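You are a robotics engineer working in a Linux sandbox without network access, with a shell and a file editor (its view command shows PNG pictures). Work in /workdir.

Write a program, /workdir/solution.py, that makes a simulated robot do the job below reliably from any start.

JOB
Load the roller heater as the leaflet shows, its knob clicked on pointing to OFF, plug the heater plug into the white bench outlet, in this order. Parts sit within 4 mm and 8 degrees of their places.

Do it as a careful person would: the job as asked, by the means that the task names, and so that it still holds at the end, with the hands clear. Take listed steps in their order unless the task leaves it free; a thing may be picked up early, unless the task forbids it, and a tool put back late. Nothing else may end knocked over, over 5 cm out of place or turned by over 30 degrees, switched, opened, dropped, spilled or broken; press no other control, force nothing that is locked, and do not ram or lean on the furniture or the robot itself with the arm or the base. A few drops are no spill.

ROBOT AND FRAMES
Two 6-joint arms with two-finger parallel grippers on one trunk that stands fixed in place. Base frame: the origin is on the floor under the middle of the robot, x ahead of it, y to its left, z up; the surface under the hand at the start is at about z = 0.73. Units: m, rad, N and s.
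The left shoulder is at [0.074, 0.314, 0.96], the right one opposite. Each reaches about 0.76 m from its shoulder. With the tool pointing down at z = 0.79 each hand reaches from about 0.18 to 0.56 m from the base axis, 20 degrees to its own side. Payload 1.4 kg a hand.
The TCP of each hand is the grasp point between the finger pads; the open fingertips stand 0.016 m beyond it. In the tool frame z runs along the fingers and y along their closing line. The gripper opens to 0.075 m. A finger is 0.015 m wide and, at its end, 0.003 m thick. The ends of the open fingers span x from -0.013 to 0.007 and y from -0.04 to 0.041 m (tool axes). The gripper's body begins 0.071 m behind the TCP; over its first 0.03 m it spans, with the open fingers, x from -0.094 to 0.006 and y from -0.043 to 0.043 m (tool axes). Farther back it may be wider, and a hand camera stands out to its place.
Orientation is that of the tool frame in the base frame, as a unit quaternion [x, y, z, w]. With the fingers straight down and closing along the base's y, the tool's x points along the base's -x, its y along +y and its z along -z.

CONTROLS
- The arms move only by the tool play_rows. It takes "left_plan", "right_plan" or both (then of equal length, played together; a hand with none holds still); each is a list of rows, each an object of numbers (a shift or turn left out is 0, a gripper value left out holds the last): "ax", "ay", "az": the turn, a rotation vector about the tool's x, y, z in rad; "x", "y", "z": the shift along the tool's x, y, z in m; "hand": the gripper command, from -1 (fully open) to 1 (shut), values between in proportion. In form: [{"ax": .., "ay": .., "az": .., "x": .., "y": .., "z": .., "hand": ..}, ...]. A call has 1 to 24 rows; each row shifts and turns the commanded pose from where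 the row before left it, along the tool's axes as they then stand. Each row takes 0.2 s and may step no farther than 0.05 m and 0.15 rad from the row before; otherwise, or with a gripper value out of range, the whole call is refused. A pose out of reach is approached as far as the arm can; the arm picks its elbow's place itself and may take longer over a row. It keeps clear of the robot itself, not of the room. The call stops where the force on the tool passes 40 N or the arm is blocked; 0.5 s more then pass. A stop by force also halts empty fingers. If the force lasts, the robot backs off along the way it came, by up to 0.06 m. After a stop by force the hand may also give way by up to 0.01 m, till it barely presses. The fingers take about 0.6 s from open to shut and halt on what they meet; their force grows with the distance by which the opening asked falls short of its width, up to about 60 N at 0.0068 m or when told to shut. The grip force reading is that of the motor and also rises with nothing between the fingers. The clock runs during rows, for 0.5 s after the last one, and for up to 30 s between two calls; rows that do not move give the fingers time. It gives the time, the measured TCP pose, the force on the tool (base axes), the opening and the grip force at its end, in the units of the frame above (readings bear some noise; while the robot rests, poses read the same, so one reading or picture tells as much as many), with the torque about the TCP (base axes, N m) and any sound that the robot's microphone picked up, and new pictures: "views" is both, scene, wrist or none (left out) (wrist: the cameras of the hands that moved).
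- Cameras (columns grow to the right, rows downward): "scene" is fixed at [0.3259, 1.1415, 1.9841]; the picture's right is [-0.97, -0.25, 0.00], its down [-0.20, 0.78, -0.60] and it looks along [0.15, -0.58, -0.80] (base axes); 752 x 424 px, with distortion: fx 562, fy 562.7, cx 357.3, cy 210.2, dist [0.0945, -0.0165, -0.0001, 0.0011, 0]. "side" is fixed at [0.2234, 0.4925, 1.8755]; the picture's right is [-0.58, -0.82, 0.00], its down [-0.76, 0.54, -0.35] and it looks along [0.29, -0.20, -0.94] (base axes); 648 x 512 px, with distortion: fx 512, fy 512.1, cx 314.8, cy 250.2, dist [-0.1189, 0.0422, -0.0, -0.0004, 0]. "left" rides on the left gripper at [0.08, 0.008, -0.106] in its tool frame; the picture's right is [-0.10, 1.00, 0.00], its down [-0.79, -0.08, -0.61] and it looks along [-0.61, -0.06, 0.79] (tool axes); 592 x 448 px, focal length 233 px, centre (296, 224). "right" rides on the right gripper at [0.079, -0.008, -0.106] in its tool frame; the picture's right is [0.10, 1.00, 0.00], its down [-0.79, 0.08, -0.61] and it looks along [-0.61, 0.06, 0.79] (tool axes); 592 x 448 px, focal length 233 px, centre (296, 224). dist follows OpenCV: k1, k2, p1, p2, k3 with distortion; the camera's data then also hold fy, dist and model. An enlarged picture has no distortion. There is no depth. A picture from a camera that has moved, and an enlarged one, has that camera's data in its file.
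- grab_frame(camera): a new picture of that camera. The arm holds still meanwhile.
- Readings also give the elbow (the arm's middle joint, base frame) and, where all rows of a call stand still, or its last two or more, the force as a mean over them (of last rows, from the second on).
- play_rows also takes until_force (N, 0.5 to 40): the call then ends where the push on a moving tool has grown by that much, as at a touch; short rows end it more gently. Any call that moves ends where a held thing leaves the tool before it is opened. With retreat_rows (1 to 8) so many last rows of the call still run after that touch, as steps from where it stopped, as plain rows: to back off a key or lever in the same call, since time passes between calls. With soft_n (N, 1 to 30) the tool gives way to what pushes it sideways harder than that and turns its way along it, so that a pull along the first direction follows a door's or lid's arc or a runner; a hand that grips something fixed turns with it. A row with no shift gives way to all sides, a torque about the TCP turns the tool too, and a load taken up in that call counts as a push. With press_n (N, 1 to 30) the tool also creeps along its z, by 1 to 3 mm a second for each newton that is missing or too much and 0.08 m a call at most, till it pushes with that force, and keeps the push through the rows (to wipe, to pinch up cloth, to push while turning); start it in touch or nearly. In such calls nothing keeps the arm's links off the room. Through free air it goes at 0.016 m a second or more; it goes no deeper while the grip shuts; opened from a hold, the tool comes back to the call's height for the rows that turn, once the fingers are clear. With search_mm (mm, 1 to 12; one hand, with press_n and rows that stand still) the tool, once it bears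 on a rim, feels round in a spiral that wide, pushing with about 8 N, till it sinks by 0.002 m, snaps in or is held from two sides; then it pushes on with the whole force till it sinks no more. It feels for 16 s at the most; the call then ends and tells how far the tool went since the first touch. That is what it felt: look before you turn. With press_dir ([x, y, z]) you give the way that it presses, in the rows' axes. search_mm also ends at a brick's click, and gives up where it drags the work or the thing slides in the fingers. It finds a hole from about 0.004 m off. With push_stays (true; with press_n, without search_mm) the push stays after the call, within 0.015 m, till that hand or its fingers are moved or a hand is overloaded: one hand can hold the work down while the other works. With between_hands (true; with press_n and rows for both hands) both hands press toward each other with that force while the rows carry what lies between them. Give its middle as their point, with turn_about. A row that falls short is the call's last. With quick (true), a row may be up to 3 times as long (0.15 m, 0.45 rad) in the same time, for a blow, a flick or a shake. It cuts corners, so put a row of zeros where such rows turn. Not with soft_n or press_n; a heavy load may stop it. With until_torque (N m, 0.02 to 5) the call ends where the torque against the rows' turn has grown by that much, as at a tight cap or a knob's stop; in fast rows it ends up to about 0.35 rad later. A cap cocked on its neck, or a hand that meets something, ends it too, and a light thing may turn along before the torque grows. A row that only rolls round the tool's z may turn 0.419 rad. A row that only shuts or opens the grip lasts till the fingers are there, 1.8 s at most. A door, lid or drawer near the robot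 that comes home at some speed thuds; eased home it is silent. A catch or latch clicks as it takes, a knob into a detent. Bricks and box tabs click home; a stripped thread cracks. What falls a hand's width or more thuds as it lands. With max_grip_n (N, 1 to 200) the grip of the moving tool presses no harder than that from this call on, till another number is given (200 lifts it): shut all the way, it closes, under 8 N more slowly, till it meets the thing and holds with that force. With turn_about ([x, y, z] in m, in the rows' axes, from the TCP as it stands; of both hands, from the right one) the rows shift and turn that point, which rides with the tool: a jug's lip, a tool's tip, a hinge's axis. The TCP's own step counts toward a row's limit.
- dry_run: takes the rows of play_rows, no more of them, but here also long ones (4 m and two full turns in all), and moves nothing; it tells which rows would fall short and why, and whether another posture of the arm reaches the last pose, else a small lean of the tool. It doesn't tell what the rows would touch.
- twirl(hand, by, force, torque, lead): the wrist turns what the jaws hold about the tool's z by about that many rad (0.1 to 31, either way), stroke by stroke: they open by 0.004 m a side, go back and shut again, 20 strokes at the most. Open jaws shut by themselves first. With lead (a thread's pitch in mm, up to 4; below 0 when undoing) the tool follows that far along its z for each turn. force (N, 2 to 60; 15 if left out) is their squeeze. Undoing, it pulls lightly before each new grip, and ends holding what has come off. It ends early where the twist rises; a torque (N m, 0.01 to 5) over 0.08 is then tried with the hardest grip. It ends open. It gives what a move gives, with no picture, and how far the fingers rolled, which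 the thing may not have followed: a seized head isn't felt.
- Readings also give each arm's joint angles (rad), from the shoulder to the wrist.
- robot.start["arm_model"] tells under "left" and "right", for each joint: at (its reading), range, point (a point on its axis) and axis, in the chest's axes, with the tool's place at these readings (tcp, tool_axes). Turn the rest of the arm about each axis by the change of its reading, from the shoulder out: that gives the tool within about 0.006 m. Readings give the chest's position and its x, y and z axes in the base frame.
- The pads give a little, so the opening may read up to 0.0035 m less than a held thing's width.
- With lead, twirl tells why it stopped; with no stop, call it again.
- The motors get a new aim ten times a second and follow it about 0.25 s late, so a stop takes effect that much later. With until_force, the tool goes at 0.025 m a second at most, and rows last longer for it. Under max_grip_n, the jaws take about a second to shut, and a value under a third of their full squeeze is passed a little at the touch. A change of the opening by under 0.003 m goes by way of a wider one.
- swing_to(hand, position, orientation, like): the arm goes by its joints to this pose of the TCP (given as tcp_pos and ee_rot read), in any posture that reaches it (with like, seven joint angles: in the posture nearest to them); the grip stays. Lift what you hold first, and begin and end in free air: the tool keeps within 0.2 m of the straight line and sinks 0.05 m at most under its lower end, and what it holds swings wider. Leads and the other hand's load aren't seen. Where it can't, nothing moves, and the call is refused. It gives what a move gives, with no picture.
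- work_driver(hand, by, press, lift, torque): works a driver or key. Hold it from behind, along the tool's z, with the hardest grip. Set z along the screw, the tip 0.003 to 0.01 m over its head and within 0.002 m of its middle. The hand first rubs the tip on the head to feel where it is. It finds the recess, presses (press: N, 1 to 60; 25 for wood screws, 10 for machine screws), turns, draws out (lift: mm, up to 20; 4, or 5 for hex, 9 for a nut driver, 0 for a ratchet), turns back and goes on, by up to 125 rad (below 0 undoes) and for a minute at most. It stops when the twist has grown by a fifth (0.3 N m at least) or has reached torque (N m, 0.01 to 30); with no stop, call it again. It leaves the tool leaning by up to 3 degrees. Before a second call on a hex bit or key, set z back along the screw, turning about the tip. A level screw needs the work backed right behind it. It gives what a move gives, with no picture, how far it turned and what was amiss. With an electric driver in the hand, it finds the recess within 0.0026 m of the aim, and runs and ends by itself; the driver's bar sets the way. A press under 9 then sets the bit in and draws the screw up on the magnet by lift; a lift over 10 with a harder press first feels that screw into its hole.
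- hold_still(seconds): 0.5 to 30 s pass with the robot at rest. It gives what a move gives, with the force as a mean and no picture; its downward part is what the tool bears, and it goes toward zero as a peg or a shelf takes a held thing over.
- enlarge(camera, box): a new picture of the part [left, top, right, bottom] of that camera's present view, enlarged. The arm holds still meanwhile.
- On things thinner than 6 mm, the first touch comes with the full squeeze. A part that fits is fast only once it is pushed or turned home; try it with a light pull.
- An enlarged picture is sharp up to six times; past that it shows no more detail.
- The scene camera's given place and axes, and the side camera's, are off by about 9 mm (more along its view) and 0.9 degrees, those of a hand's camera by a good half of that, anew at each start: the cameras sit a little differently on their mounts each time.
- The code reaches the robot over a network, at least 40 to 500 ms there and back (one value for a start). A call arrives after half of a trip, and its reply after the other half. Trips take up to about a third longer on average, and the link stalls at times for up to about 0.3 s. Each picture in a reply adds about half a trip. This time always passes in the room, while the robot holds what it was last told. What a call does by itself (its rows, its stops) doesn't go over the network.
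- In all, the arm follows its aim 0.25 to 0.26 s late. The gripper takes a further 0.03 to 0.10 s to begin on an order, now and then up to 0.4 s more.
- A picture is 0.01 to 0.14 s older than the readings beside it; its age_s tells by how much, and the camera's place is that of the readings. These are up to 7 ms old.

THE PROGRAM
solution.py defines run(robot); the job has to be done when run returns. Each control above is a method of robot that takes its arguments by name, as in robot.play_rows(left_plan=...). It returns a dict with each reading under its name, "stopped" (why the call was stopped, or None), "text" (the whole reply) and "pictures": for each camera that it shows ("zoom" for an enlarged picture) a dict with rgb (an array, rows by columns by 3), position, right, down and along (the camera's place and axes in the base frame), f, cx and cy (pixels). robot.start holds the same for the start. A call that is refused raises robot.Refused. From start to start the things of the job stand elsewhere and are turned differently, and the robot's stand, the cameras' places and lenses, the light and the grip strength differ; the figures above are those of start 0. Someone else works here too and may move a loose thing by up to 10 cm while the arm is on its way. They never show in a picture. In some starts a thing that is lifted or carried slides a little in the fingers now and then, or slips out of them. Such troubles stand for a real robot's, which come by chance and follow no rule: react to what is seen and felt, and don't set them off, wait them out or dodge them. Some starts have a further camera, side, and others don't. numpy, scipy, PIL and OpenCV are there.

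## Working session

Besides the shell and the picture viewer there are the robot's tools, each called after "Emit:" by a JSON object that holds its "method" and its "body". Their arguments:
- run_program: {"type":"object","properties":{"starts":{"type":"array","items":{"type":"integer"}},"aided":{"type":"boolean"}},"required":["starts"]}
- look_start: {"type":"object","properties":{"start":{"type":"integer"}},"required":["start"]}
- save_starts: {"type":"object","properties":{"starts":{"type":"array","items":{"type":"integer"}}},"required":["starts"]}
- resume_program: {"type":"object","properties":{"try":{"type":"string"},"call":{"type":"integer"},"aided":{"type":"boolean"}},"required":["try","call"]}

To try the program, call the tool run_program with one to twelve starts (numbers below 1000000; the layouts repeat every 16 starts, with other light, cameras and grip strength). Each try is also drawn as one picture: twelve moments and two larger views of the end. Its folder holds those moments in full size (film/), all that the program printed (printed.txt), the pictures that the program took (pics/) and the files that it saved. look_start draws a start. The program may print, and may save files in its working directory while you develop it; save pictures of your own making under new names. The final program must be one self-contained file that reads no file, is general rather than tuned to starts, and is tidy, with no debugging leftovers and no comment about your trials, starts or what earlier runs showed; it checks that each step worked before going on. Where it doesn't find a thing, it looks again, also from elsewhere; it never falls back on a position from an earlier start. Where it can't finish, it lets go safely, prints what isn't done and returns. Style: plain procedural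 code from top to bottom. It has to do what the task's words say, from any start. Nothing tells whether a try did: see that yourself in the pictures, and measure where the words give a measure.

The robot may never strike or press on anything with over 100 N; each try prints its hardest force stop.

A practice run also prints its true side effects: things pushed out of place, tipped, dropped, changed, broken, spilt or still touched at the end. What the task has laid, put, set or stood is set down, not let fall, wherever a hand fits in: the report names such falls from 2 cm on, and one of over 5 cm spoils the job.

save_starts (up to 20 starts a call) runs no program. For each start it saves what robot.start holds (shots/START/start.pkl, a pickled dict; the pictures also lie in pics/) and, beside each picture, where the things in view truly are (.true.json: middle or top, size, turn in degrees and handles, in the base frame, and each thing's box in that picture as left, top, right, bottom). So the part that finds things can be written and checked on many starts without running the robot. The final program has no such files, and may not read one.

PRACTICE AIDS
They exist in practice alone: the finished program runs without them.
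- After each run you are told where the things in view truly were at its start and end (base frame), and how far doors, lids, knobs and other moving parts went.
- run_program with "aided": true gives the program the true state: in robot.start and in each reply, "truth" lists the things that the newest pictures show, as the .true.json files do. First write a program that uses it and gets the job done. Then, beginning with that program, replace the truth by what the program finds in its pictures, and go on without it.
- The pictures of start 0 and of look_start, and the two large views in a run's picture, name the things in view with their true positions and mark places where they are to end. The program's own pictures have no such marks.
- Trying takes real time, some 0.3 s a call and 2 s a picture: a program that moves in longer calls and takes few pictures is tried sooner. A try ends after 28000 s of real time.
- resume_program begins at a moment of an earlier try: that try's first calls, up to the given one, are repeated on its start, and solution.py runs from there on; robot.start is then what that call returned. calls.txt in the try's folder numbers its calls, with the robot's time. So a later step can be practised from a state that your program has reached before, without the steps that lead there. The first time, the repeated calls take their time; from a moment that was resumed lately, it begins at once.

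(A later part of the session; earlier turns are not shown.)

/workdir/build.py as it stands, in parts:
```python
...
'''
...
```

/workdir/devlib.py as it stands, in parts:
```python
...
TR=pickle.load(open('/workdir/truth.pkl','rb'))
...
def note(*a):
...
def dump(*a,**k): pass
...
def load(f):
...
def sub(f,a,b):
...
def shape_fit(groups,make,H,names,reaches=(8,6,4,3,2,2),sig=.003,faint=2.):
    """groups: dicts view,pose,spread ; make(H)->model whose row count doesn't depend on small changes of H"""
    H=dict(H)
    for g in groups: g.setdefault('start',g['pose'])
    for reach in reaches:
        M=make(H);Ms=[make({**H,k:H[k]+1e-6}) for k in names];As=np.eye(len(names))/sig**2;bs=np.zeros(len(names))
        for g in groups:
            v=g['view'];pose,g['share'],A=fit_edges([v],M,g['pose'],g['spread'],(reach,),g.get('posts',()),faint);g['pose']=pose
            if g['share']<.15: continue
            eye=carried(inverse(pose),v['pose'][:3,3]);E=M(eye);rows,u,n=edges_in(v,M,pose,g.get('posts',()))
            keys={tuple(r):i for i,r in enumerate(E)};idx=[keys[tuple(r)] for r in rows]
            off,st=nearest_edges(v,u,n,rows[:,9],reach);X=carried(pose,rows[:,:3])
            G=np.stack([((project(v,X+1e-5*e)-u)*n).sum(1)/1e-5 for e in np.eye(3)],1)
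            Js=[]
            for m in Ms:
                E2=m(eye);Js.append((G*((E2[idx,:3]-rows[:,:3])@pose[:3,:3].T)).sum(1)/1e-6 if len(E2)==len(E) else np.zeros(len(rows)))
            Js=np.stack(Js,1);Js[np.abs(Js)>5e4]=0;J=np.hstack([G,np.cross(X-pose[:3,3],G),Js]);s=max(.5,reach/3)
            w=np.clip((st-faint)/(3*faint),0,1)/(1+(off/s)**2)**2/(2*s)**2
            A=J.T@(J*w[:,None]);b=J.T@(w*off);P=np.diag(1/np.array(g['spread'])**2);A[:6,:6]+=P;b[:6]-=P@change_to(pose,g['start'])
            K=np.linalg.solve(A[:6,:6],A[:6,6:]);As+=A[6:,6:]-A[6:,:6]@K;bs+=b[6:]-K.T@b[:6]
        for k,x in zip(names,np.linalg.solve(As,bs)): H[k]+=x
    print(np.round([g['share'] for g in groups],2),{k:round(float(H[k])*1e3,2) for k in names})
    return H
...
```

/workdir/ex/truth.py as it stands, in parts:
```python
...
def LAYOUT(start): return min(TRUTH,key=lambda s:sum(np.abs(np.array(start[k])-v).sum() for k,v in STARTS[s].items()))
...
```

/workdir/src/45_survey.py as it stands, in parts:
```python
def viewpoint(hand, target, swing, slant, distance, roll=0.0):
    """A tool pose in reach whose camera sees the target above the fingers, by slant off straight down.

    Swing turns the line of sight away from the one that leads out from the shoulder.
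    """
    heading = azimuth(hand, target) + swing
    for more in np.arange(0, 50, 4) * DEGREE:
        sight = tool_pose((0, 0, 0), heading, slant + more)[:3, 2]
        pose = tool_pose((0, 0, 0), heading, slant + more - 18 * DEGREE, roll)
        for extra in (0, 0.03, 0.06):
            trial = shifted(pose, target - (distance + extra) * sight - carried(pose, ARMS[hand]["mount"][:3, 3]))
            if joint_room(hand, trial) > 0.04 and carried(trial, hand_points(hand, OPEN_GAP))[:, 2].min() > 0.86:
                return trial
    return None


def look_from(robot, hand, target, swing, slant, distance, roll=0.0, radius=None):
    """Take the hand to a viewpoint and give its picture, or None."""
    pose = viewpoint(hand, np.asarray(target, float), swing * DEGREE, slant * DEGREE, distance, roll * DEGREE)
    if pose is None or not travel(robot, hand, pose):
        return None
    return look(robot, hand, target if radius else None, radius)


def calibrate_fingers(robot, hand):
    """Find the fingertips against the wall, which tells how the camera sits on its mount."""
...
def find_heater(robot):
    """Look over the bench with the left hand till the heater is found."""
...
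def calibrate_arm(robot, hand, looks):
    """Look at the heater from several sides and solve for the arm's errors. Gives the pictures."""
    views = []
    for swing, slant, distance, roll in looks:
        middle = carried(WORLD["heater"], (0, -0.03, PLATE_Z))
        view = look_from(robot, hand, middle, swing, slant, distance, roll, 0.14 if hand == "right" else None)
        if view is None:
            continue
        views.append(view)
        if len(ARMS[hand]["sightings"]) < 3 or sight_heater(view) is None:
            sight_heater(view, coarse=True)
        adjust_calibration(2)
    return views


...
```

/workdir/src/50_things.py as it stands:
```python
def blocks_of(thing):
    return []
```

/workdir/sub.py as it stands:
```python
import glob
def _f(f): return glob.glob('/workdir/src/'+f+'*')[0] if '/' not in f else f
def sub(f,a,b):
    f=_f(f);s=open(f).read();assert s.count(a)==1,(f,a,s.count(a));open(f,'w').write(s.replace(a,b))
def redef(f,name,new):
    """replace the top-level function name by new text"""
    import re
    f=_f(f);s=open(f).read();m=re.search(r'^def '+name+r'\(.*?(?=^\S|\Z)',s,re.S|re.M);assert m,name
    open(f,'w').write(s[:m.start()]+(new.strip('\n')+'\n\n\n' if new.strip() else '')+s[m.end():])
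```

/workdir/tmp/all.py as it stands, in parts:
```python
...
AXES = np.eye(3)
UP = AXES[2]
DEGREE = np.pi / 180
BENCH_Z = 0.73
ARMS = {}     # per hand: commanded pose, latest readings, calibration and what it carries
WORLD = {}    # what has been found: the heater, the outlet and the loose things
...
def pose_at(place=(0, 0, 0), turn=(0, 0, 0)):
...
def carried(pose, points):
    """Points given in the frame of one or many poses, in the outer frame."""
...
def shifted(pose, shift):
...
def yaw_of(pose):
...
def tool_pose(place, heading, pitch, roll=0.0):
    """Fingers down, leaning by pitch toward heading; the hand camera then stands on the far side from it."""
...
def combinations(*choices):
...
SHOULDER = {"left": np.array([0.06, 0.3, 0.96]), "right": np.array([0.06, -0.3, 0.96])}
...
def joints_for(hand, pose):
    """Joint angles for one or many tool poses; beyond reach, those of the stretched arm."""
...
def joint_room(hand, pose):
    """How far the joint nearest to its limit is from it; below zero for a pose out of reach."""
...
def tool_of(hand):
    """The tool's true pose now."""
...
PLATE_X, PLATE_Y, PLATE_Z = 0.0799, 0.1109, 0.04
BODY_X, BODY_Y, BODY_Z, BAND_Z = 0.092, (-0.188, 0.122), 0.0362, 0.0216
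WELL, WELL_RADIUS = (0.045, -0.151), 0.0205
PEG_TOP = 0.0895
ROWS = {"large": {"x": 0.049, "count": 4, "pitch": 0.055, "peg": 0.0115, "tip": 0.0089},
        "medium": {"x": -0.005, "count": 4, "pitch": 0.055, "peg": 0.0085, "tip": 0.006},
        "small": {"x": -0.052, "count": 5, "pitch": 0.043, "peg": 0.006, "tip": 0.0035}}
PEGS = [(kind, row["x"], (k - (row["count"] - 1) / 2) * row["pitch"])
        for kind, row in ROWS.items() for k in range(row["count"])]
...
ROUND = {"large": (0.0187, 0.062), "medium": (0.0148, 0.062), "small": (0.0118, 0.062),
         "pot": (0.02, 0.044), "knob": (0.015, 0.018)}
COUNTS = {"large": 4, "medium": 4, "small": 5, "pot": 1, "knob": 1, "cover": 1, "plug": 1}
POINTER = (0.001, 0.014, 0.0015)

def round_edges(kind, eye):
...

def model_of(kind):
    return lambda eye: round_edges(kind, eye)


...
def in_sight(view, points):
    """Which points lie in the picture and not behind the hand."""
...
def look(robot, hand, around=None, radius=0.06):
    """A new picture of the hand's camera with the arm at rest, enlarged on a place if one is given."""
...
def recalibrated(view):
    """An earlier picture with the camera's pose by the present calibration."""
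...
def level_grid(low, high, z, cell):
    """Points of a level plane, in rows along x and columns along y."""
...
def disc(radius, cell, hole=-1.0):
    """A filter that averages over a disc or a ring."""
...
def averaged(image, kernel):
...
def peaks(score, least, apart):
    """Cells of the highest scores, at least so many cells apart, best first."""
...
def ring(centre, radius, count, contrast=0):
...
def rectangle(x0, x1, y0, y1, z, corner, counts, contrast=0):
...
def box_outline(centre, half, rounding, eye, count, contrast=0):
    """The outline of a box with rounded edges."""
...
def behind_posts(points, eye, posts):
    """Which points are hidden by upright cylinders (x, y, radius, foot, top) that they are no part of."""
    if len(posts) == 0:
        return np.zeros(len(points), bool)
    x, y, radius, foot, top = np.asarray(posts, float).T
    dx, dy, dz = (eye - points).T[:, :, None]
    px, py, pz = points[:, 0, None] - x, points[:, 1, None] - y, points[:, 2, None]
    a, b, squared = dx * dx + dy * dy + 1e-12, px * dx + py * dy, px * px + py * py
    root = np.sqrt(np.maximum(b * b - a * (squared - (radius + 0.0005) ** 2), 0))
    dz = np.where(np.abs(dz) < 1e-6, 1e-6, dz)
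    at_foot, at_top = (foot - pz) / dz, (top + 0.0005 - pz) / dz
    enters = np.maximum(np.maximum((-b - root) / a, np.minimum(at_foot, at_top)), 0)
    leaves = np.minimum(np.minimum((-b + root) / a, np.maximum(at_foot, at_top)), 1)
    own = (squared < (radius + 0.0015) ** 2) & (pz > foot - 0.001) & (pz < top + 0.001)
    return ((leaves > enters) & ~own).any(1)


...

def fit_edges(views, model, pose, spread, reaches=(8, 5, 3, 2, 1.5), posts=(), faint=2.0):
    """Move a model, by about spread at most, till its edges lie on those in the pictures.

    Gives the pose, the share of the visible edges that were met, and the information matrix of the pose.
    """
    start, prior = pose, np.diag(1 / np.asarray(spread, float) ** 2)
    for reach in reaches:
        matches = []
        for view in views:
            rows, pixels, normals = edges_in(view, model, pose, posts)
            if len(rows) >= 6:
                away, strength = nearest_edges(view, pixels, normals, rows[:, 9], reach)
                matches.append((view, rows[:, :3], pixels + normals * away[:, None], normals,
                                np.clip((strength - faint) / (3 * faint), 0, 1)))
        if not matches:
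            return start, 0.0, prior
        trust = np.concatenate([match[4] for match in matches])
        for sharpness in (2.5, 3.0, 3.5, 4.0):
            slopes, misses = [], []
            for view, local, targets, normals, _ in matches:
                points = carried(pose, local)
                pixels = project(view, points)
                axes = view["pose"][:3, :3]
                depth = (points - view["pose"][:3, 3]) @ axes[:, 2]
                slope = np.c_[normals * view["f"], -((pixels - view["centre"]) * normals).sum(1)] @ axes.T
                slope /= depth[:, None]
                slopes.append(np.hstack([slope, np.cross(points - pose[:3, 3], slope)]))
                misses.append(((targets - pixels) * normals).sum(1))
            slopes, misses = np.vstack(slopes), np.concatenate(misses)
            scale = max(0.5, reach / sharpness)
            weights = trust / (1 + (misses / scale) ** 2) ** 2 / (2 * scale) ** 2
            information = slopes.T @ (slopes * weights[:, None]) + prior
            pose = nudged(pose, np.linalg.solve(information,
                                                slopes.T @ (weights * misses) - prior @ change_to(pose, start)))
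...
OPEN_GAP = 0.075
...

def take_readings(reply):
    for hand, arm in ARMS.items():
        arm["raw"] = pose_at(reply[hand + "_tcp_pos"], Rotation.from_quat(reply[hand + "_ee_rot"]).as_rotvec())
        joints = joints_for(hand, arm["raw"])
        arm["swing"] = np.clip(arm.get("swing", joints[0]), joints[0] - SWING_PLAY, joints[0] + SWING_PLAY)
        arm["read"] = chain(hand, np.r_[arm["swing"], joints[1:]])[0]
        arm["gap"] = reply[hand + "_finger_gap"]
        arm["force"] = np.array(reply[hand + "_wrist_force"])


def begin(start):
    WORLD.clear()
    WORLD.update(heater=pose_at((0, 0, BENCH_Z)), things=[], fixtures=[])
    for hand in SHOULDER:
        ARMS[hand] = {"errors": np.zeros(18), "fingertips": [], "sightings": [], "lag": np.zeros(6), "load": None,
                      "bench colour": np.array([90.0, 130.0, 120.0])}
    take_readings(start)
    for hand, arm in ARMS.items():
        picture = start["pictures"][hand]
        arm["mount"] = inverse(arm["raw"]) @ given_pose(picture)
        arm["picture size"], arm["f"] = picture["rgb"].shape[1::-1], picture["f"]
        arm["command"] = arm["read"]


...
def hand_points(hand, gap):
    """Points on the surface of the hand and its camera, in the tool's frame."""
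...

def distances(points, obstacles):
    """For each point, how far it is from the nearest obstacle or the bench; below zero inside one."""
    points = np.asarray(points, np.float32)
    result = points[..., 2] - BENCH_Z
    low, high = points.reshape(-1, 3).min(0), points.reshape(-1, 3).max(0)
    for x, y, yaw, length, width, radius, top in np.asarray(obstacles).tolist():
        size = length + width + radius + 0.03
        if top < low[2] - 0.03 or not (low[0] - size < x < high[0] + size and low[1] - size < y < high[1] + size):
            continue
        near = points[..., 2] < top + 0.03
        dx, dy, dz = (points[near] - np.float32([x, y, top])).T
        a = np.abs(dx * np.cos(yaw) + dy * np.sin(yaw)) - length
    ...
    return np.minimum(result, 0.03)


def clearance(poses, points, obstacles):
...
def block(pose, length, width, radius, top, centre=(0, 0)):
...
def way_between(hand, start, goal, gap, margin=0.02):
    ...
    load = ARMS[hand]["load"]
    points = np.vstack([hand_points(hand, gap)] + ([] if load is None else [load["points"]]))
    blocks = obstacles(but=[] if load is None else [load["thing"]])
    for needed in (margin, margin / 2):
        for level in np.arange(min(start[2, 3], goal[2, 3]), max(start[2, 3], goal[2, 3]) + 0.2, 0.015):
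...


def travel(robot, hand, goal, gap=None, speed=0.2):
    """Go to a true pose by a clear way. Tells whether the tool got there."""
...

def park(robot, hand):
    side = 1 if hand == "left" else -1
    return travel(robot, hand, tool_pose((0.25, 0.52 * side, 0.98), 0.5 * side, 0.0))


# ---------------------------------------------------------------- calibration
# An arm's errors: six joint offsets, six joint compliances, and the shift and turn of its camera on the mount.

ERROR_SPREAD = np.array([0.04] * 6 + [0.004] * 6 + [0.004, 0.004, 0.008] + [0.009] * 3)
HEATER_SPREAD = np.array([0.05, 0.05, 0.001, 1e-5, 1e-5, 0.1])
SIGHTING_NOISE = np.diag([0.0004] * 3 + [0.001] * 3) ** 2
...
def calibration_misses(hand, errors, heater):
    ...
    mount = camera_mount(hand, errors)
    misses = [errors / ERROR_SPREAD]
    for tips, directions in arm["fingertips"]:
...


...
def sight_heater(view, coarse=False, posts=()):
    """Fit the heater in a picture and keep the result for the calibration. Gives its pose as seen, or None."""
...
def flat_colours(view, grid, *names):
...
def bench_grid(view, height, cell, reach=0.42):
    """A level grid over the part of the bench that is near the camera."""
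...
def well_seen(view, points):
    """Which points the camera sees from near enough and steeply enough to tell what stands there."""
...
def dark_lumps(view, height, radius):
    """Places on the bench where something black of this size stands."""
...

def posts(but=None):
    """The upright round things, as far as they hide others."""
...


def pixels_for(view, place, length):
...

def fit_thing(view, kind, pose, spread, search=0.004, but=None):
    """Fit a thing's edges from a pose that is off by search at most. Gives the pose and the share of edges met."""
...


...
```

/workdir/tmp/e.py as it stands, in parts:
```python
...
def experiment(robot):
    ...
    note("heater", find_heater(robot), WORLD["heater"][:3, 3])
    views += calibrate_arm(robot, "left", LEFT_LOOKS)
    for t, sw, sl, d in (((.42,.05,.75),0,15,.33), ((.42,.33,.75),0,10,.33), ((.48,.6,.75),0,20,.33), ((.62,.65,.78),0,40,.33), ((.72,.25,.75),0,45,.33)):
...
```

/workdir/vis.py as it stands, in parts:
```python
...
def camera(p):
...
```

View /workdir/tmp/a.png

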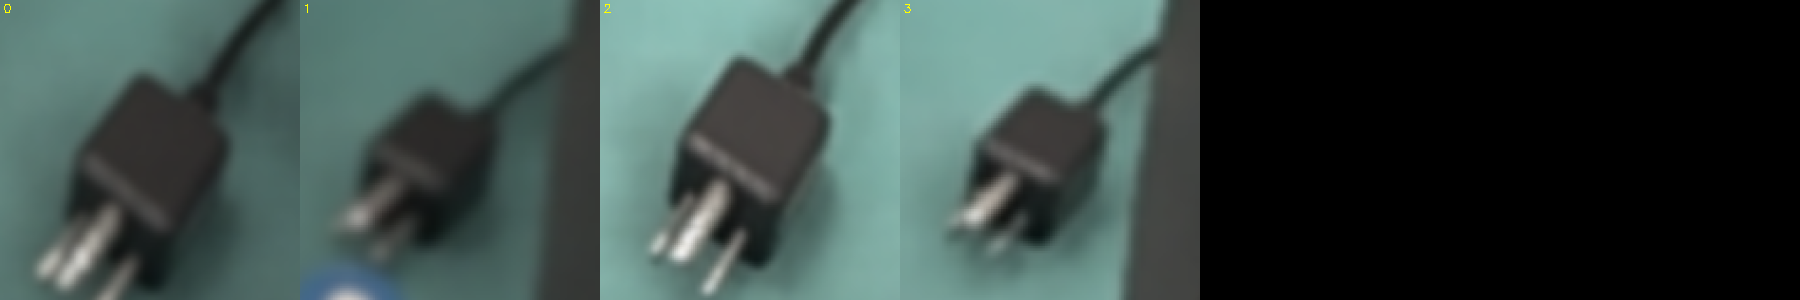

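```bash
cd /workdir; python - <<'E'
from sub import *
sub('25_','''PEG_TOP = 0.0895
''','''SHAFT, SHAFT_TOP = (-0.045, -0.151), 0.048
PEG_TOP = 0.0895
''')
sub('25_','''COUNTS = {"large": 4, "medium": 4, "small": 5, "pot": 1, "knob": 1, "cover": 1, "plug": 1}
''','')
redef('25_','model_of','''
# The cover's frame is at the middle of its foot, with y along the handle: half sizes of the box and the handle.
COVER, HANDLE = (0.0838, 0.1146, 0.0402), (0.0075, 0.0348, 0.009)
HANDLE_Z = 2 * COVER[2] + HANDLE[2]


def cover_edges(eye):
    return np.vstack([box_outline((0, 0, COVER[2]), COVER, 0.0045, eye, (16, 20, 8)),
                      box_outline((0, 0, HANDLE_Z), HANDLE, 0.003, eye, (4, 14, 4))])


# The frames of the outlet and the plug meet when it is plugged in: z out of the outlet, x toward the round pin.
OUTLET_Z, OUTLET_PLATE, OUTLET_BASE, OUTLET_RING = 0.036, 0.04, 0.06, 0.025
ROUND_PIN, BLADES = (0.0079, 0.0), [(-0.004, -0.00635), (-0.004, 0.00635)]
PLUG = (0.013, 0.013, 0.015)
PIN_LENGTH, BLADE_LENGTH = 0.02, 0.016


def outlet_edges(eye):
    return np.vstack([ring([0, 0, 0], OUTLET_RING, 32, 1), ring([*ROUND_PIN, 0], 0.0028, 12, 1),
                      box_outline((0, 0, -0.004), (OUTLET_PLATE, OUTLET_PLATE, 0.004), 0.002, eye, (10, 10, 1))] +
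                     [rectangle(x - 0.0038, x + 0.0038, y - 0.0013, y + 0.0013, 0, 0.0002, (1, 5), 1)
                      for x, y in BLADES])


def plug_edges(eye):
    return np.vstack([box_outline((0, 0, PLUG[2]), PLUG, 0.002, eye, (10, 10, 10), 1)])


COUNTS = {"large": 4, "medium": 4, "small": 5, "pot": 1, "knob": 1, "cover": 1, "outlet": 1, "plug": 1}


def model_of(kind):
    return {"cover": cover_edges, "outlet": outlet_edges, "plug": plug_edges}.get(
        kind, lambda eye: round_edges(kind, eye))
''')
sub('30_','''    own = (squared < (radius + 0.0015) ** 2) & (pz > foot - 0.001) & (pz < top + 0.001)
''','''    own = (squared < (radius + 0.0015) ** 2) & (pz > foot - 0.001) & (pz < top + 0.001)
    own &= (squared > (radius - 0.0015) ** 2) | (pz > top - 0.001)
''')
sub('30_','''    """Move a model, by about spread at most, till its edges lie on those in the pictures.
''','''    """Move a model, by about spread at most along and about the axes, till its edges lie on those in the pictures.
''')
sub('30_','''posts=(), faint=2.0):''','''posts=(), axes=AXES, faint=2.0):''')
sub('30_','''    start, prior = pose, np.diag(1 / np.asarray(spread, float) ** 2)
''','''    weight = np.kron(np.eye(2), axes) / np.asarray(spread, float)
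    start, prior = pose, weight @ weight.T
''')
sub('30_','''                axes = view["pose"][:3, :3]
                depth = (points - view["pose"][:3, 3]) @ axes[:, 2]
                slope = np.c_[normals * view["f"], -((pixels - view["centre"]) * normals).sum(1)] @ axes.T
''','''                camera = view["pose"][:3, :3]
                depth = (points - view["pose"][:3, 3]) @ camera[:, 2]
                slope = np.c_[normals * view["f"], -((pixels - view["centre"]) * normals).sum(1)] @ camera.T
''')
sub('/workdir/devlib.py',"g.get('posts',()),faint)","g.get('posts',()),faint=faint)")
sub('40_','''ERROR_SPREAD = np.array([0.04] * 6 + [0.004] * 6 +''','''USUAL_ERRORS = np.array([0] * 6 + [0, 0.001, 0.0015, 0.007, 0.007, 0] + [0] * 6)
ERROR_SPREAD = np.array([0.04] * 6 + [0.001, 0.0006, 0.001, 0.002, 0.003, 0.001] +''')
sub('40_','misses = [errors / ERROR_SPREAD]','misses = [(errors - USUAL_ERRORS) / ERROR_SPREAD]')
sub('35_','"errors": np.zeros(18)','"errors": USUAL_ERRORS')
sub('42_','''def posts(but=None):''','''def lying_plugs(view):
    """Rough poses of the plug, round pin up, by its black body between the cord and the bright pins."""
    found = []
    for lump in dark_lumps(view, 2 * PLUG[0], 0.012):
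        trials = np.array([lump @ pose_at((0, 0, PLUG[0]), yaw * UP) @ pose_at(turn=(0, -np.pi / 2, 0)) @
                           pose_at((0, 0, -PLUG[2])) for yaw in np.arange(0, 360, 5) * DEGREE])
        cord = [(0, 0, 2 * PLUG[2] + z) for z in np.linspace(0.004, 0.02, 5)]
        pins = [(*pin, -z) for pin in [ROUND_PIN] + BLADES for z in np.linspace(0.003, 0.015, 4)]
        black = flat_colours(view, carried(trials, cord), "black")[0].mean(1)
        metal = 1 - sum(flat_colours(view, carried(trials, pins), "black", "bench")).mean(1)
        found.append(("plug", trials[(black + 2 * metal).argmax()]))
    return found


def covers(view):
    """Rough poses of the cover, by its pink handle."""
    cell = 0.002
    grid = bench_grid(view, HANDLE_Z, cell, 0.5)
    pink = (flat_colours(view, grid, "medium")[0] > 0.5) & well_seen(view, grid)
    found = []
    for outline in cv2.findContours(pink.astype(np.uint8), cv2.RETR_EXTERNAL, cv2.CHAIN_APPROX_NONE)[0]:
        corners = cv2.boxPoints(cv2.minAreaRect(outline))[:, ::-1] * cell + grid[0, 0, :2]
        short, long = sorted(np.diff(corners[:3], axis=0), key=np.linalg.norm)
        if 0.06 < np.linalg.norm(long) < 0.125 and 0.01 < np.linalg.norm(short) < 0.055:
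            found.append(("cover", pose_at((*corners.mean(0), BENCH_Z), np.arctan2(-long[0], long[1]) * UP)))
    return found


def outlets(view):
    """Rough poses of the outlet, by three dark holes in a white plate."""
    cell = 0.001
    rough = bench_grid(view, OUTLET_Z, 0.004)
    white = averaged(flat_colours(view, rough, "white")[0], disc(0.036, 0.004)) * well_seen(view, rough)
    found = []
    for middle in [rough[place] for place in peaks(white, 0.8, 15)[:6]]:
        grid = level_grid(middle - 0.04, middle + 0.04, middle[2], cell)
        light = flat_colours(view, grid, "light")[0]
        dark = np.clip(averaged(light, disc(0.005, cell, 0.0035)) - averaged(light, disc(0.0015, cell)), -1, 0.5)
        trials = [pose_at(turn=yaw * UP) for yaw in np.arange(0, 360, 6) * DEGREE]
        scores = np.array([np.min([np.roll(dark, -np.round(carried(trial, (*hole, 0))[:2] / cell).astype(int), (0, 1))
                                   for hole in [ROUND_PIN] + BLADES], 0)[15:-15, 15:-15] for trial in trials])
        for k in np.argsort(-scores.max((1, 2)))[:1]:
            if scores[k].max() > 0.05:
                place = grid[15:, 15:][np.unravel_index(scores[k].argmax(), scores[k].shape)]
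                found += [("outlet", shifted(trials[(k + third * 20) % 60], place)) for third in range(3)]
    return found


def posts(but=None):''')
redef('42_','fit_thing','''
def fit_thing(view, kind, pose, spread, search=0.004, but=None, axes=AXES):
    """Fit a thing's edges from a pose that is off by search at most. Gives the pose and the share of edges met."""
    widest = max(pixels_for(view, pose[:3, 3], search), 3)
    reaches = np.geomspace(widest, 1.5, 2 + int(np.log(widest / 1.5) / 0.45))
    return fit_edges([view], model_of(kind), pose, spread, reaches, posts(but), axes)[:2]
''')
E
cat > src/44_things.py <<'E'
# ---------------------------------------------------------------- the list of things
# A thing has a kind, a pose, a state ("loose", "held" or "placed") and the quality of its last sighting.

def blocks_of(thing):
    kind, pose = thing["kind"], thing["pose"]
    if kind == "cover":
        return [block(pose, COVER[0], COVER[1], 0, pose[2, 3] + 2 * COVER[2]),
                block(pose, HANDLE[0], HANDLE[1], 0, pose[2, 3] + HANDLE_Z + HANDLE[2])]
    if kind == "outlet":
        return [block(pose, 0, 0, OUTLET_BASE, pose[2, 3] - 0.008), block(pose, OUTLET_PLATE, OUTLET_PLATE, 0, pose[2, 3])]
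    radius, (low, high) = girth_of(kind), carried(pose, [(0, 0, z) for z in span_of(kind)])
    axis = pose_at((low + high) / 2, np.arctan2(*(high - low)[1::-1]) * UP)
    top = max(low[2], high[2]) + radius * np.hypot(*pose[:2, 2])
    return [block(axis, np.hypot(*(high - low)[:2]) / 2, 0, radius, top)]


def girth_of(kind):
    return ROUND[kind][0] if kind in ROUND else {"plug": PLUG[0] + 0.002, "cover": COVER[0], "outlet": OUTLET_BASE}[kind]


def span_of(kind):
    return (0, ROUND[kind][1]) if kind in ROUND else {"plug": (-PIN_LENGTH, 2 * PLUG[2]), "cover": (0, 2 * HANDLE_Z),
                                                     "outlet": (0, 0)}[kind]


def middle_of(thing):
    return carried(thing["pose"], (0, 0, sum(span_of(thing["kind"])) / 2))


def things_of(kind, *states):
    return [thing for thing in WORLD["things"] if thing["kind"] == kind and (not states or thing["state"] in states)]


def forget(thing):
    WORLD["things"] = [other for other in WORLD["things"] if other is not thing]


def fit_on_bench(view, kind, pose, search=0.004, but=None):
    """Fit a thing that rests on the bench as it does in this pose."""
    turn = 1e-4 if kind in ROWS or kind == "pot" else 0.2
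    return fit_thing(view, kind, pose, [search, search, 0.001, 1e-4, 1e-4, turn], search, but)


def notice(view):
    """Bring the list of things up to date by a picture."""
    sightings = []
    for detect in (standing_rollers, standing_pots, standing_knobs, lying_plugs, covers, outlets):
        for kind, pose in detect(view):
            if distances(pose[None, :3, 3] * [1, 1, 0] + (BENCH_Z + 0.03) * UP, heater_blocks())[0] < 0:
                continue
            thing = {"kind": kind, "pose": pose, "state": "loose"}
            known = next((old for old in WORLD["things"] if overlap(old, thing)), None)
            thing["pose"], share = fit_on_bench(view, kind, pose, 0.012 if kind == "cover" else 0.004, known)
            thing["quality"] = share / np.linalg.norm(middle_of(thing) - view["pose"][:3, 3]) ** 0.5
            note("seen", kind, thing["pose"][:3, 3] * 1e3, share) if share > 0.4 else None  #DBG
            if share > 0.55:
                sightings.append(thing)
    for old in WORLD["things"]:
        old["missed"] = old.get("missed", 0) + bool(well_seen(view, middle_of(old)) & in_sight(view, middle_of(old)))
    for new in sorted(sightings, key=lambda thing: thing["quality"]):
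        rivals = [old for old in WORLD["things"] if overlap(old, new)]
        same = [old for old in rivals if old["kind"] == new["kind"]]
        if any(old["state"] != "loose" for old in rivals):
            continue
        if same:
            same[0].update(new if new["quality"] > same[0]["quality"] else {}, missed=0)
        elif all(new["quality"] > old["quality"] or old["missed"] > 1 for old in rivals):
            WORLD["things"] = [old for old in WORLD["things"] if not overlap(old, new)] + [dict(new, missed=0)]
    for kind, count in COUNTS.items():
        while len(things_of(kind)) > count:
            forget(max(things_of(kind, "loose"), key=lambda thing: (thing["missed"], -thing["quality"])))


def overlap(one, other):
    apart = np.linalg.norm((middle_of(one) - middle_of(other))[:2])
    return "held" not in (one["state"], other["state"]) and apart < 0.8 * (girth_of(one["kind"]) + girth_of(other["kind"]))


def missing():
    return [kind for kind, count in COUNTS.items() if len(things_of(kind)) < count]


E
rm src/50_things.py; python - <<'E'
from sub import *
redef('35_','obstacles','''
def heater_blocks():
    heater = WORLD["heater"]
    body = block(heater, BODY_X - 0.015, (BODY_Y[1] - BODY_Y[0]) / 2 - 0.015, 0.015, heater[2, 3] + BODY_Z,
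                 (0, sum(BODY_Y) / 2))
    return [body, block(heater, PLATE_X, PLATE_Y, 0, heater[2, 3] + PLATE_Z)] + [
        block(heater, 0, 0, ROWS[kind]["peg"], heater[2, 3] + PEG_TOP, (x, y)) for kind, x, y in PEGS]


def obstacles(but=None):
    """The heater, the leaflet behind it and all things that are not in a hand, but this one."""
    found = heater_blocks() + [block(WORLD["heater"], *LEAFLET)] + WORLD["unexplored"]
    for thing in WORLD["things"]:
        if thing is not but and thing["state"] != "held":
            found += blocks_of(thing)
    return found
''')
sub('35_','things=[], fixtures=[])','things=[], unexplored=[(0.6, 0.3, 0, 0.5, 0.9, 0, BENCH_Z + 0.105)])')
sub('35_','heater=pose_at((0, 0, BENCH_Z))','heater=pose_at((1, 0, BENCH_Z))')
sub('35_','''    blocks = obstacles(but=[] if load is None else [load["thing"]])
''','''    blocks = obstacles()
''')
sub('25_','''PEG_TOP = 0.0895
''','''PEG_TOP = 0.0895
LEAFLET = (0.08, 0.23, 0, BENCH_Z + 0.3, (0.29, 0.2))    # the room that is kept free for its stand
''')
E
cat > t3.py <<'E'
from devlib import *
import devlib
devlib.VERB=False
for s in (2,9,12,15):
    d=load(f'runs/009_start{s}/d*survey.pkl');WORLD['things']=[];t0=time.time()
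    for v in d['views']:
        if v and len(v): notice(recalibrated(v))
    print(s,'missing',missing(),time.time()-t0)
    for t in WORLD['things']:
        T=[x for x in TR[s] if t['kind'] in x['name'] and (t['kind']!='small' or 1)]
        e=min([t['pose'][:2,3]-x['centre'][:2] for x in T],key=np.linalg.norm)*1e3 if T else t['pose'][:3,3]
        if t['kind'] not in ROWS or np.abs(e).max()>4 or t['quality']<1.2: print('  ',t['kind'],e,round(t['quality'],2),t['missed'],round(yaw_of(t['pose'])/DEGREE) if t['kind']!='plug' else t['pose'][:3,2],T[0]['yaw'] if T else '')
E
python t3.py
```

```text
2 missing [] 10.358942031860352
   medium [-4.865 -3.289] 1.65 0 0 80.0
   pot [-0.005  2.98 ] 1.51 0 0 -117.0
   knob [-1.259  4.044] 1.71 0 -144 125.0
   cover [-1.452  1.936] 1.61 0 -14 -104.0
   outlet [ 0.617 -0.065  0.766] 1.56 0 45 
   plug [ 0.569 -0.171  0.743] 1.05 1 [ 0.994 -0.108 -0.   ] 
   large [-5.424 -2.535] 1.7 0 0 -117.0
   large [-4.673 -1.239] 1.7 0 0 -117.0
9 missing ['medium', 'plug'] 11.534497261047363
   outlet [ 0.58  -0.031  0.766] 1.52 0 42 
   knob [-2.164  1.904] 1.67 1 -131 140.0
   pot [-2.468  1.143] 1.56 0 0 123.0
   small [-4.922 -2.442] 1.44 0 0 -125.0
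   small [-7.433 -4.204] 1.58 0 0 -125.0
   small [-5.834 -3.52 ] 1.66 0 0 -125.0
   cover [0.16  5.402] 1.55 0 -43 48.0
   large [-4.266 -0.597] 1.24 0 0 -176.0
   large [-7.145  0.544] 1.64 0 0 -176.0
   medium [-7.269 -1.274] 1.65 0 0 -125.0
   small [-5.373 -0.571] 1.79 0 0 -125.0
12 missing ['small'] 9.405510425567627
   outlet [0.612 0.007 0.767] 1.46 0 45 
   medium [-4.516  3.942] 2.08 0 0 175.0
   knob [-5.83   3.597] 1.62 0 149 61.0
   large [-4.21   3.879] 1.88 0 0 118.0
   large [-4.109  1.653] 2.03 0 0 118.0
   small [-7.098  0.709] 1.42 0 0 122.0
   small [-6.998 -0.765] 1.59 0 0 122.0
   medium [-8.924  1.392] 1.65 0 0 175.0
   medium [-5.136 -0.048] 1.64 0 0 175.0
   pot [-6.21   6.957] 1.6 0 0 139.0
   cover [-6.386  7.323] 1.5 0 -30 59.0
   plug [ 0.592 -0.124  0.743] 1.0 0 [ 0.987 -0.161 -0.   ] 
   large [-5.564  1.989] 1.7 0 0 118.0
   large [-4.872  1.457] 1.3 0 0 118.0
   medium [-7.213  2.153] 1.65 0 0 175.0
   small [-8.872  1.771] 1.67 0 0 122.0
   small [-7.904  2.574] 1.67 0 0 122.0
15 missing ['cover'] 9.350553274154663
   outlet [0.628 0.012 0.766] 1.2 1 48 
   medium [6.069 1.238] 1.56 0 0 -61.0
   small [7.134 0.393] 1.76 0 0 -162.0
   knob [7.067 0.064] 1.85 0 -41 -133.0
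   small [7.193 0.861] 2.08 0 0 -162.0
   medium [7.321 0.724] 2.1 0 0 -61.0
   large [7.736 0.03 ] 1.84 0 0 -91.0
   medium [8.234 3.607] 1.59 0 0 -61.0
   large [ 6.199 -3.303] 1.58 0 0 -91.0
   small [ 8.161 -4.714] 1.64 0 0 -162.0
   small [ 5.732 -1.716] 1.64 0 0 -162.0
   medium [ 4.989 -1.153] 1.73 0 0 -61.0
   pot [9.357 5.662] 1.27 0 0 141.0
   plug [ 0.608 -0.128  0.743] 1.25 0 [ 0.997 -0.075  0.   ] 
   large [ 6.413 -2.292] 1.65 0 0 -91.0
   large [ 5.084 -2.956] 1.73 0 0 -91.0
```

```bash
cd /workdir; cat > src/55_plan.py <<'E'
# ---------------------------------------------------------------- choosing grasps

def symmetries_of(kind):
    """Turns about its upright axis that leave a thing as good as before."""
    count = 48 if kind in ROWS or kind == "pot" else 2 if kind == "cover" else 1
    return tool_pose((0, 0, 0), np.arange(count) * 2 * np.pi / count, np.pi)


def grasps_of(kind):
    """Tool poses in the thing's frame, with the width that each grips and how little it is liked."""
    if kind == "cover":
        heading, pitch, beyond = combinations((0, 90), np.arange(20, 71, 4), (0.002, 0.005, 0.008, 0.011))
        height, width = HANDLE_Z + 0.2 * beyond, np.where(heading == 0, 2 * HANDLE[1], 2 * HANDLE[0])
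        dislike = np.abs(pitch - 36) / 40 + 100 * beyond
    elif kind == "knob":
        heading, pitch, beyond = combinations(np.arange(0, 360, 10), np.arange(0, 46, 5), (0.008,))
        height, width, dislike = 0.0105 + 0 * beyond, 2 * ROUND[kind][0] + 0 * beyond, np.abs(pitch - 20) / 30
    else:
        heading, pitch, beyond, down = combinations((0,), np.arange(18, 71, 4), (0, 0.005, 0.01), (0.012, 0.006))
        height, width = ROUND[kind][1] - down, 2 * ROUND[kind][0] + 0 * beyond
        dislike = np.abs(pitch - 34) / 40 + 150 * beyond + 150 * (0.012 - down)
    grasps = tool_pose(height[:, None] * UP, heading * DEGREE, pitch * DEGREE)
    return shifted(grasps, -beyond[:, None] * grasps[:, :3, 2]), width, dislike


def rating(hand, tools, gap, blocks):
    """How good tool poses are for coming down to them: zero at best, minus infinity if not at all."""
    shape, tools = tools.shape[:-2], tools.reshape(-1, 4, 4)
    room = np.minimum(joint_room(hand, tools), joint_room(hand, shifted(tools, 0.008 * UP)))
    result, fit = np.full(len(tools), -np.inf), room > 0
    if fit.any():
        away = distances(carried(tools[fit], hand_points(hand, gap)), blocks)
        askew = joints_for(hand, tools[fit])[:, 4:]
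        result[fit] = np.where(away.min(1) < 0.0015, -np.inf, -np.log1p(np.exp(-away / 0.003).sum(1)) * 3
                               - 2 * np.exp(-room[fit] / 0.1) - 0.4 * (askew ** 2).sum(1))
    return result.reshape(shape)


def ratings_at(hand, thing, pose, slack, lift=0.0, among=slice(None)):
    """Every grasp of a thing at a pose, in each of its symmetric turns, with its rating."""
    grasps, widths, _ = (part[among] for part in grasps_of(thing["kind"]))
    tools = pose @ symmetries_of(thing["kind"])[None] @ grasps[:, None]
    blocks = obstacles(but=thing) + (blocks_of(dict(thing, pose=pose))[:1] if thing["kind"] == "cover" else [])
    rated = np.full(tools.shape[:2], -np.inf)
    for width in np.unique(widths):
        rated[widths == width] = rating(hand, tools[widths == width], min(width + slack, OPEN_GAP), blocks)
    return tools, np.where(joint_room(hand, shifted(tools.reshape(-1, 4, 4), lift * UP)).reshape(rated.shape) > 0.05,
                           rated, -np.inf) if lift else rated


def best_grasp(hand, thing, start, goal, lift=0.0):
    """The grasp that serves best to take a thing from start to goal: its rating, tool pose and width."""
    tools, taking = ratings_at(hand, thing, start, TAKING_SLACK)
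    _, widths, dislike = grasps_of(thing["kind"])
    total = taking.max(1) - dislike
    possible = np.isfinite(total)
    if possible.any():
        total[possible] += ratings_at(hand, thing, goal, LEAVING_SLACK, lift, possible)[1].max(1)
    k = total.argmax()
    return total[k], tools[k, taking[k].argmax()], widths[k]


TAKING_SLACK, LEAVING_SLACK = 0.014, 0.006


E
cat > t4.py <<'E'
from devlib import *
import devlib
devlib.VERB=False
d=load('runs/009_start2/d*survey.pkl')
for h in ARMS: ARMS[h]['errors']=USUAL_ERRORS
import re
HE=pickle.load(open('tmp/heaters.pkl','rb')) if glob.glob('tmp/heaters.pkl') else None
E
python - <<'E'
import json,glob
print(glob.glob('/workdir/shots/0/*'),glob.glob('/workdir/shots/0/pics/*'))
print(open(glob.glob('/workdir/shots/0/pics/*scene.true.json')[0]).read()[-700:])
E
```

```text
['/workdir/shots/0/start.pkl', '/workdir/shots/0/pics'] ['/workdir/shots/0/pics/000_scene.png', '/workdir/shots/0/pics/000_left.json', '/workdir/shots/0/pics/000_left.png', '/workdir/shots/0/pics/000_side.true.json', '/workdir/shots/0/pics/000_scene.json', '/workdir/shots/0/pics/000_scene.true.json', '/workdir/shots/0/pics/000_right.true.json', '/workdir/shots/0/pics/000_right.png', '/workdir/shots/0/pics/000_left.true.json', '/workdir/shots/0/pics/000_side.json', '/workdir/shots/0/pics/000_right.json', '/workdir/shots/0/pics/000_side.png']
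 {"name": "small heated roller", "centre": [0.365, 0.099, 0.761], "size": [0.024, 0.023, 0.062], "yaw": 174.0, "tilt": 0, "foot_top_z": [0.73, 0.792], "box": [438, 182, 449, 202]}, {"name": "roller pin pot", "centre": [0.486, 0.692, 0.752], "size": [0.04, 0.04, 0.044], "yaw": 125.0, "tilt": 0, "foot_top_z": [0.73, 0.774], "box": [335, 371, 353, 396]}, {"name": "clear roller cover", "centre": [0.648, 0.608, 0.779], "size": [0.23, 0.168, 0.098], "yaw": -100.0, "tilt": 0, "foot_top_z": [0.73, 0.828], "box": [227, 270, 340, 394]}, {"name": "heat knob", "centre": [0.381, 0.443, 0.739], "size": [0.03, 0.03, 0.018], "yaw": 22.0, "tilt": 0, "foot_top_z": [0.73, 0.748], "box": [406, 294, 419, 307]}]}
```

```bash
cd /workdir; cat > t2.py <<'E'
from devlib import *
im=np.full((700,1300,3),255,np.uint8)
f=lambda p:(int((.9-p[1])*1000),int((.9-p[0])*1000))
for s in range(16):
    for t in TR[s]:
        c={'l':(200,0,120),'m':(150,100,255),'s':(255,120,0),'r':(0,160,0),'c':(100,100,100),'h':(0,0,0)}[t['name'][0]]
        cv2.circle(im,f(t['centre']),6,c,-1)
        if t['centre'][0]>.6 and t['name'][0]!='c': cv2.putText(im,str(s),f(t['centre']),0,.5,0)
for k in range(-3,10): cv2.putText(im,str(k/10),f((.87,k/10)),0,.4,0);cv2.putText(im,str(k/10),f((k/10,.89)),0,.4,0)
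for h in SHOULDER:
    for r in (500,600,700): cv2.circle(im,f(SHOULDER[h]),r,(200,200,200),1)
cv2.imwrite('tmp/a.png',im)
E
python t2.py
```

```text
(no output)
```

View /workdir/tmp/a.png

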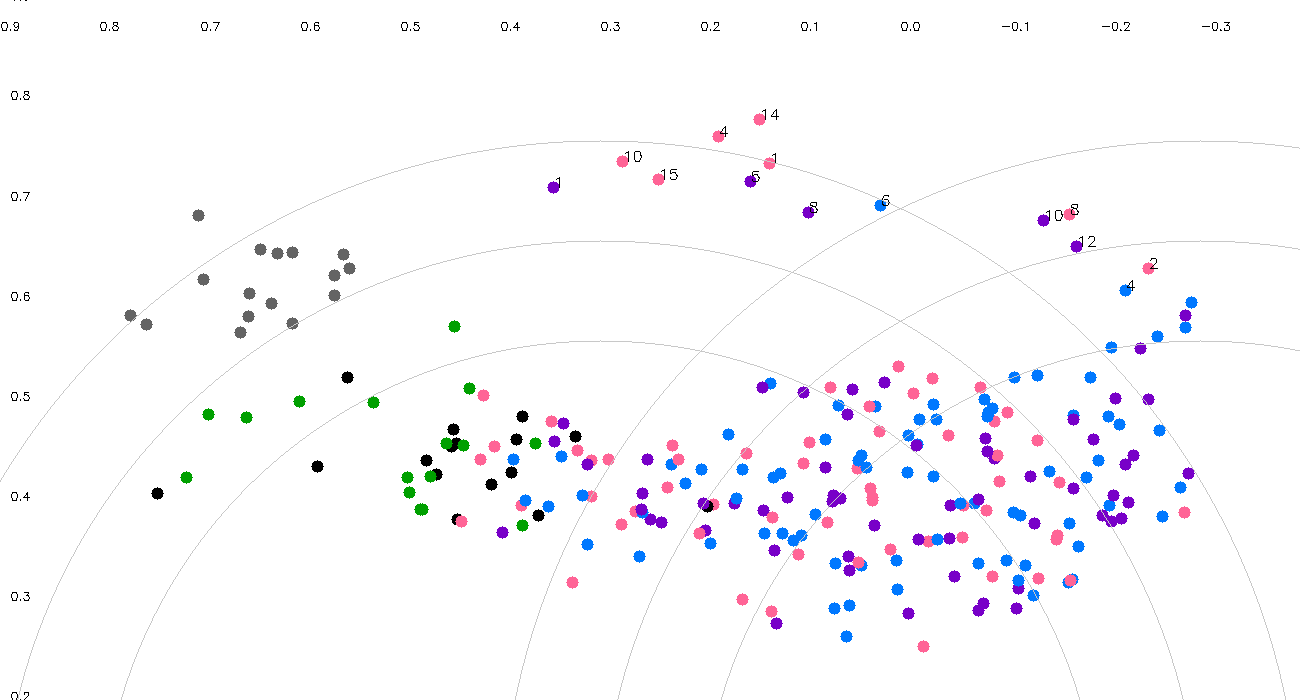

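```bash
cd /workdir; python - <<'E'
from sub import *
redef('35_','park','''
def park(robot, hand):
    side = 1 if hand == "left" else -1
    goal = tool_pose((0.25, 0.52 * side, 0.98), 0.5 * side, 0.0)
    return np.linalg.norm((goal - tool_of(hand))[:3, 3]) < 0.03 or travel(robot, hand, goal)


def other(hand):
    return "right" if hand == "left" else "left"
''')
sub('35_','[load["points"]]','[carried(load["offset"], points_of(load["kind"]))]')
sub('44_','[other for other in WORLD["things"] if other is not thing]','[kept for kept in WORLD["things"] if kept is not thing]')
redef('44_','overlap','''
def overlap(one, two):
    apart = np.linalg.norm((middle_of(one) - middle_of(two))[:2])
    return "held" not in (one["state"], two["state"]) and apart < 0.8 * (girth_of(one["kind"]) + girth_of(two["kind"]))
''')
sub('44_','''def middle_of(thing):''','''def points_of(kind):
    """Points on the outside of a thing, in its frame."""
    if kind == "cover":
        x, y, z = combinations(np.linspace(-1, 1, 11), np.linspace(-1, 1, 15), (0, 2))
        return (np.c_[x, y, z] * COVER)[np.maximum(np.abs(x), np.abs(y)) > 0.99]
    return np.vstack([ring([0, 0, z], girth_of(kind), 10)[:, :3] for z in np.linspace(*span_of(kind), 3)])


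def middle_of(thing):''')
s=open('/workdir/src/45_survey.py').read()
s=s.replace('''    if pose is None or not travel(robot, hand, pose):
        return None
    return look(robot''','''    if pose is None or not park(robot, other(hand)) or not travel(robot, hand, pose):
        return None
    return look(robot''')
s=s[:s.index('LEFT_LOOKS')]+'''HEATER_LOOKS = {"left": [(25, 30, 0.3, 0), (50, 35, 0.26, -10), (20, 55, 0.24, 25), (0, 25, 0.22, 0),
                         (-20, 55, 0.24, -25), (-50, 35, 0.26, 10), (-20, 35, 0.42, -20), (0, 65, 0.3, 0)],
                "right": [(0, 45, 0.42, 0), (25, 50, 0.36, 10), (0, 62, 0.32, 30), (-25, 55, 0.36, -15),
                          (10, 70, 0.42, 0)]}
BENCH_LOOKS = {"left": [(0.64, 0.68, 40), (0.44, 0.62, 15), (0.38, 0.33, 8), (0.72, 0.3, 40), (0.7, 0.1, 45),
                        (0.38, 0.08, 10)],
               "right": [(0.33, 0.02, 10), (0.55, 0.0, 30), (0.62, -0.17, 30), (0.4, -0.18, 8)]}


def survey(robot):
    """Calibrate both arms and find everything on the bench. Tells whether that worked."""
    if not (park(robot, "left") and calibrate_fingers(robot, "right") and park(robot, "right")
            and calibrate_fingers(robot, "left") and find_heater(robot)):
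        return False
    views = []
    for hand in ARMS:
        views += calibrate_arm(robot, hand, HEATER_LOOKS[hand])
        views += [look_from(robot, hand, (x, y, BENCH_Z + 0.03), 0, slant, 0.33) for x, y, slant in BENCH_LOOKS[hand]]
    for view in filter(None, views):
        notice(recalibrated(view))
    dump("survey", views=views)  #DBG
    return min(len(arm["sightings"]) for arm in ARMS.values()) >= 3 and search(robot)


def search(robot, near=None):
    """Look for what is missing: first near a place, if one is given, then all over the bench from several sides."""
    looks = [(hand, (x, y), swing, slant + more) for swing, more in ((25, 5), (-25, 5), (0, -8))
             for hand in ARMS for x, y, slant in BENCH_LOOKS[hand][::-1]]
    if near is not None:
        looks = [("left" if near[1] > -0.05 else "right", near[:2], swing, 20) for swing in (0, 35, -35)] + looks
    for hand, place, swing, slant in looks:
        if not missing():
            break
        note("search", missing(), hand, place, swing)  #DBG
        WORLD["unexplored"] = UNEXPLORED
        view = look_from(robot, hand, (*place, BENCH_Z + 0.03), swing, slant, 0.3)
        if view is not None:
            notice(view)
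    WORLD["unexplored"] = []
    return not missing()


'''
open('/workdir/src/45_survey.py','w').write(s)
sub('35_','unexplored=[(0.6, 0.3, 0, 0.5, 0.9, 0, BENCH_Z + 0.105)])','unexplored=UNEXPLORED)')
sub('35_','''

def take_readings''','''UNEXPLORED = [(0.6, 0.3, 0, 0.5, 0.9, 0, BENCH_Z + 0.105)]    # an obstacle as high as anything on the bench


def take_readings''')
sub('45_','''        if len(ARMS[hand]["sightings"]) < 3 or sight_heater(view) is None:
            sight_heater(view, coarse=True)''','''        if len(ARMS[hand]["sightings"]) < 3 or sight_heater(view) is None:
            sight_heater(view, coarse=True)''')
sub('45_','''carried(trial, hand_points(hand, OPEN_GAP))[:, 2].min() > 0.86''','''clearance(trial, hand_points(hand, OPEN_GAP), obstacles()) > 0.022''')
E
cat > ex/e2.py <<'E'
def experiment(robot):
    begin(robot.start)
    note("survey", survey(robot), missing())
    for h in ARMS: note(h, ARMS[h]["errors"] * 1e3)
    dump("world")
    close = {}
    def shots(h, name, t, r, L):
        close[name] = close.get(name, []) + [look_from(robot, h, t, sw, sl, d, 0, r) for sw, sl, d in L]
    if LAYOUT(robot.start) in (0, 3, 7):
        shots("right", "plug", middle_of(things_of("plug")[0]), .038, ((-20, 20, .17), (-45, 50, .17), (45, 50, .17), (-15, 68, .2), (70, 40, .2), (10, 55, .17)))
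        shots("left", "outlet", things_of("outlet")[0]["pose"][:3, 3], .06, ((0, 50, .17), (-20, 65, .17), (20, 65, .17)))
        dump("close", close=close)
E
cat ex/truth.py ex/e2.py > tmp/e.py; python build.py tmp/e.py
```

```text
(no output)
```

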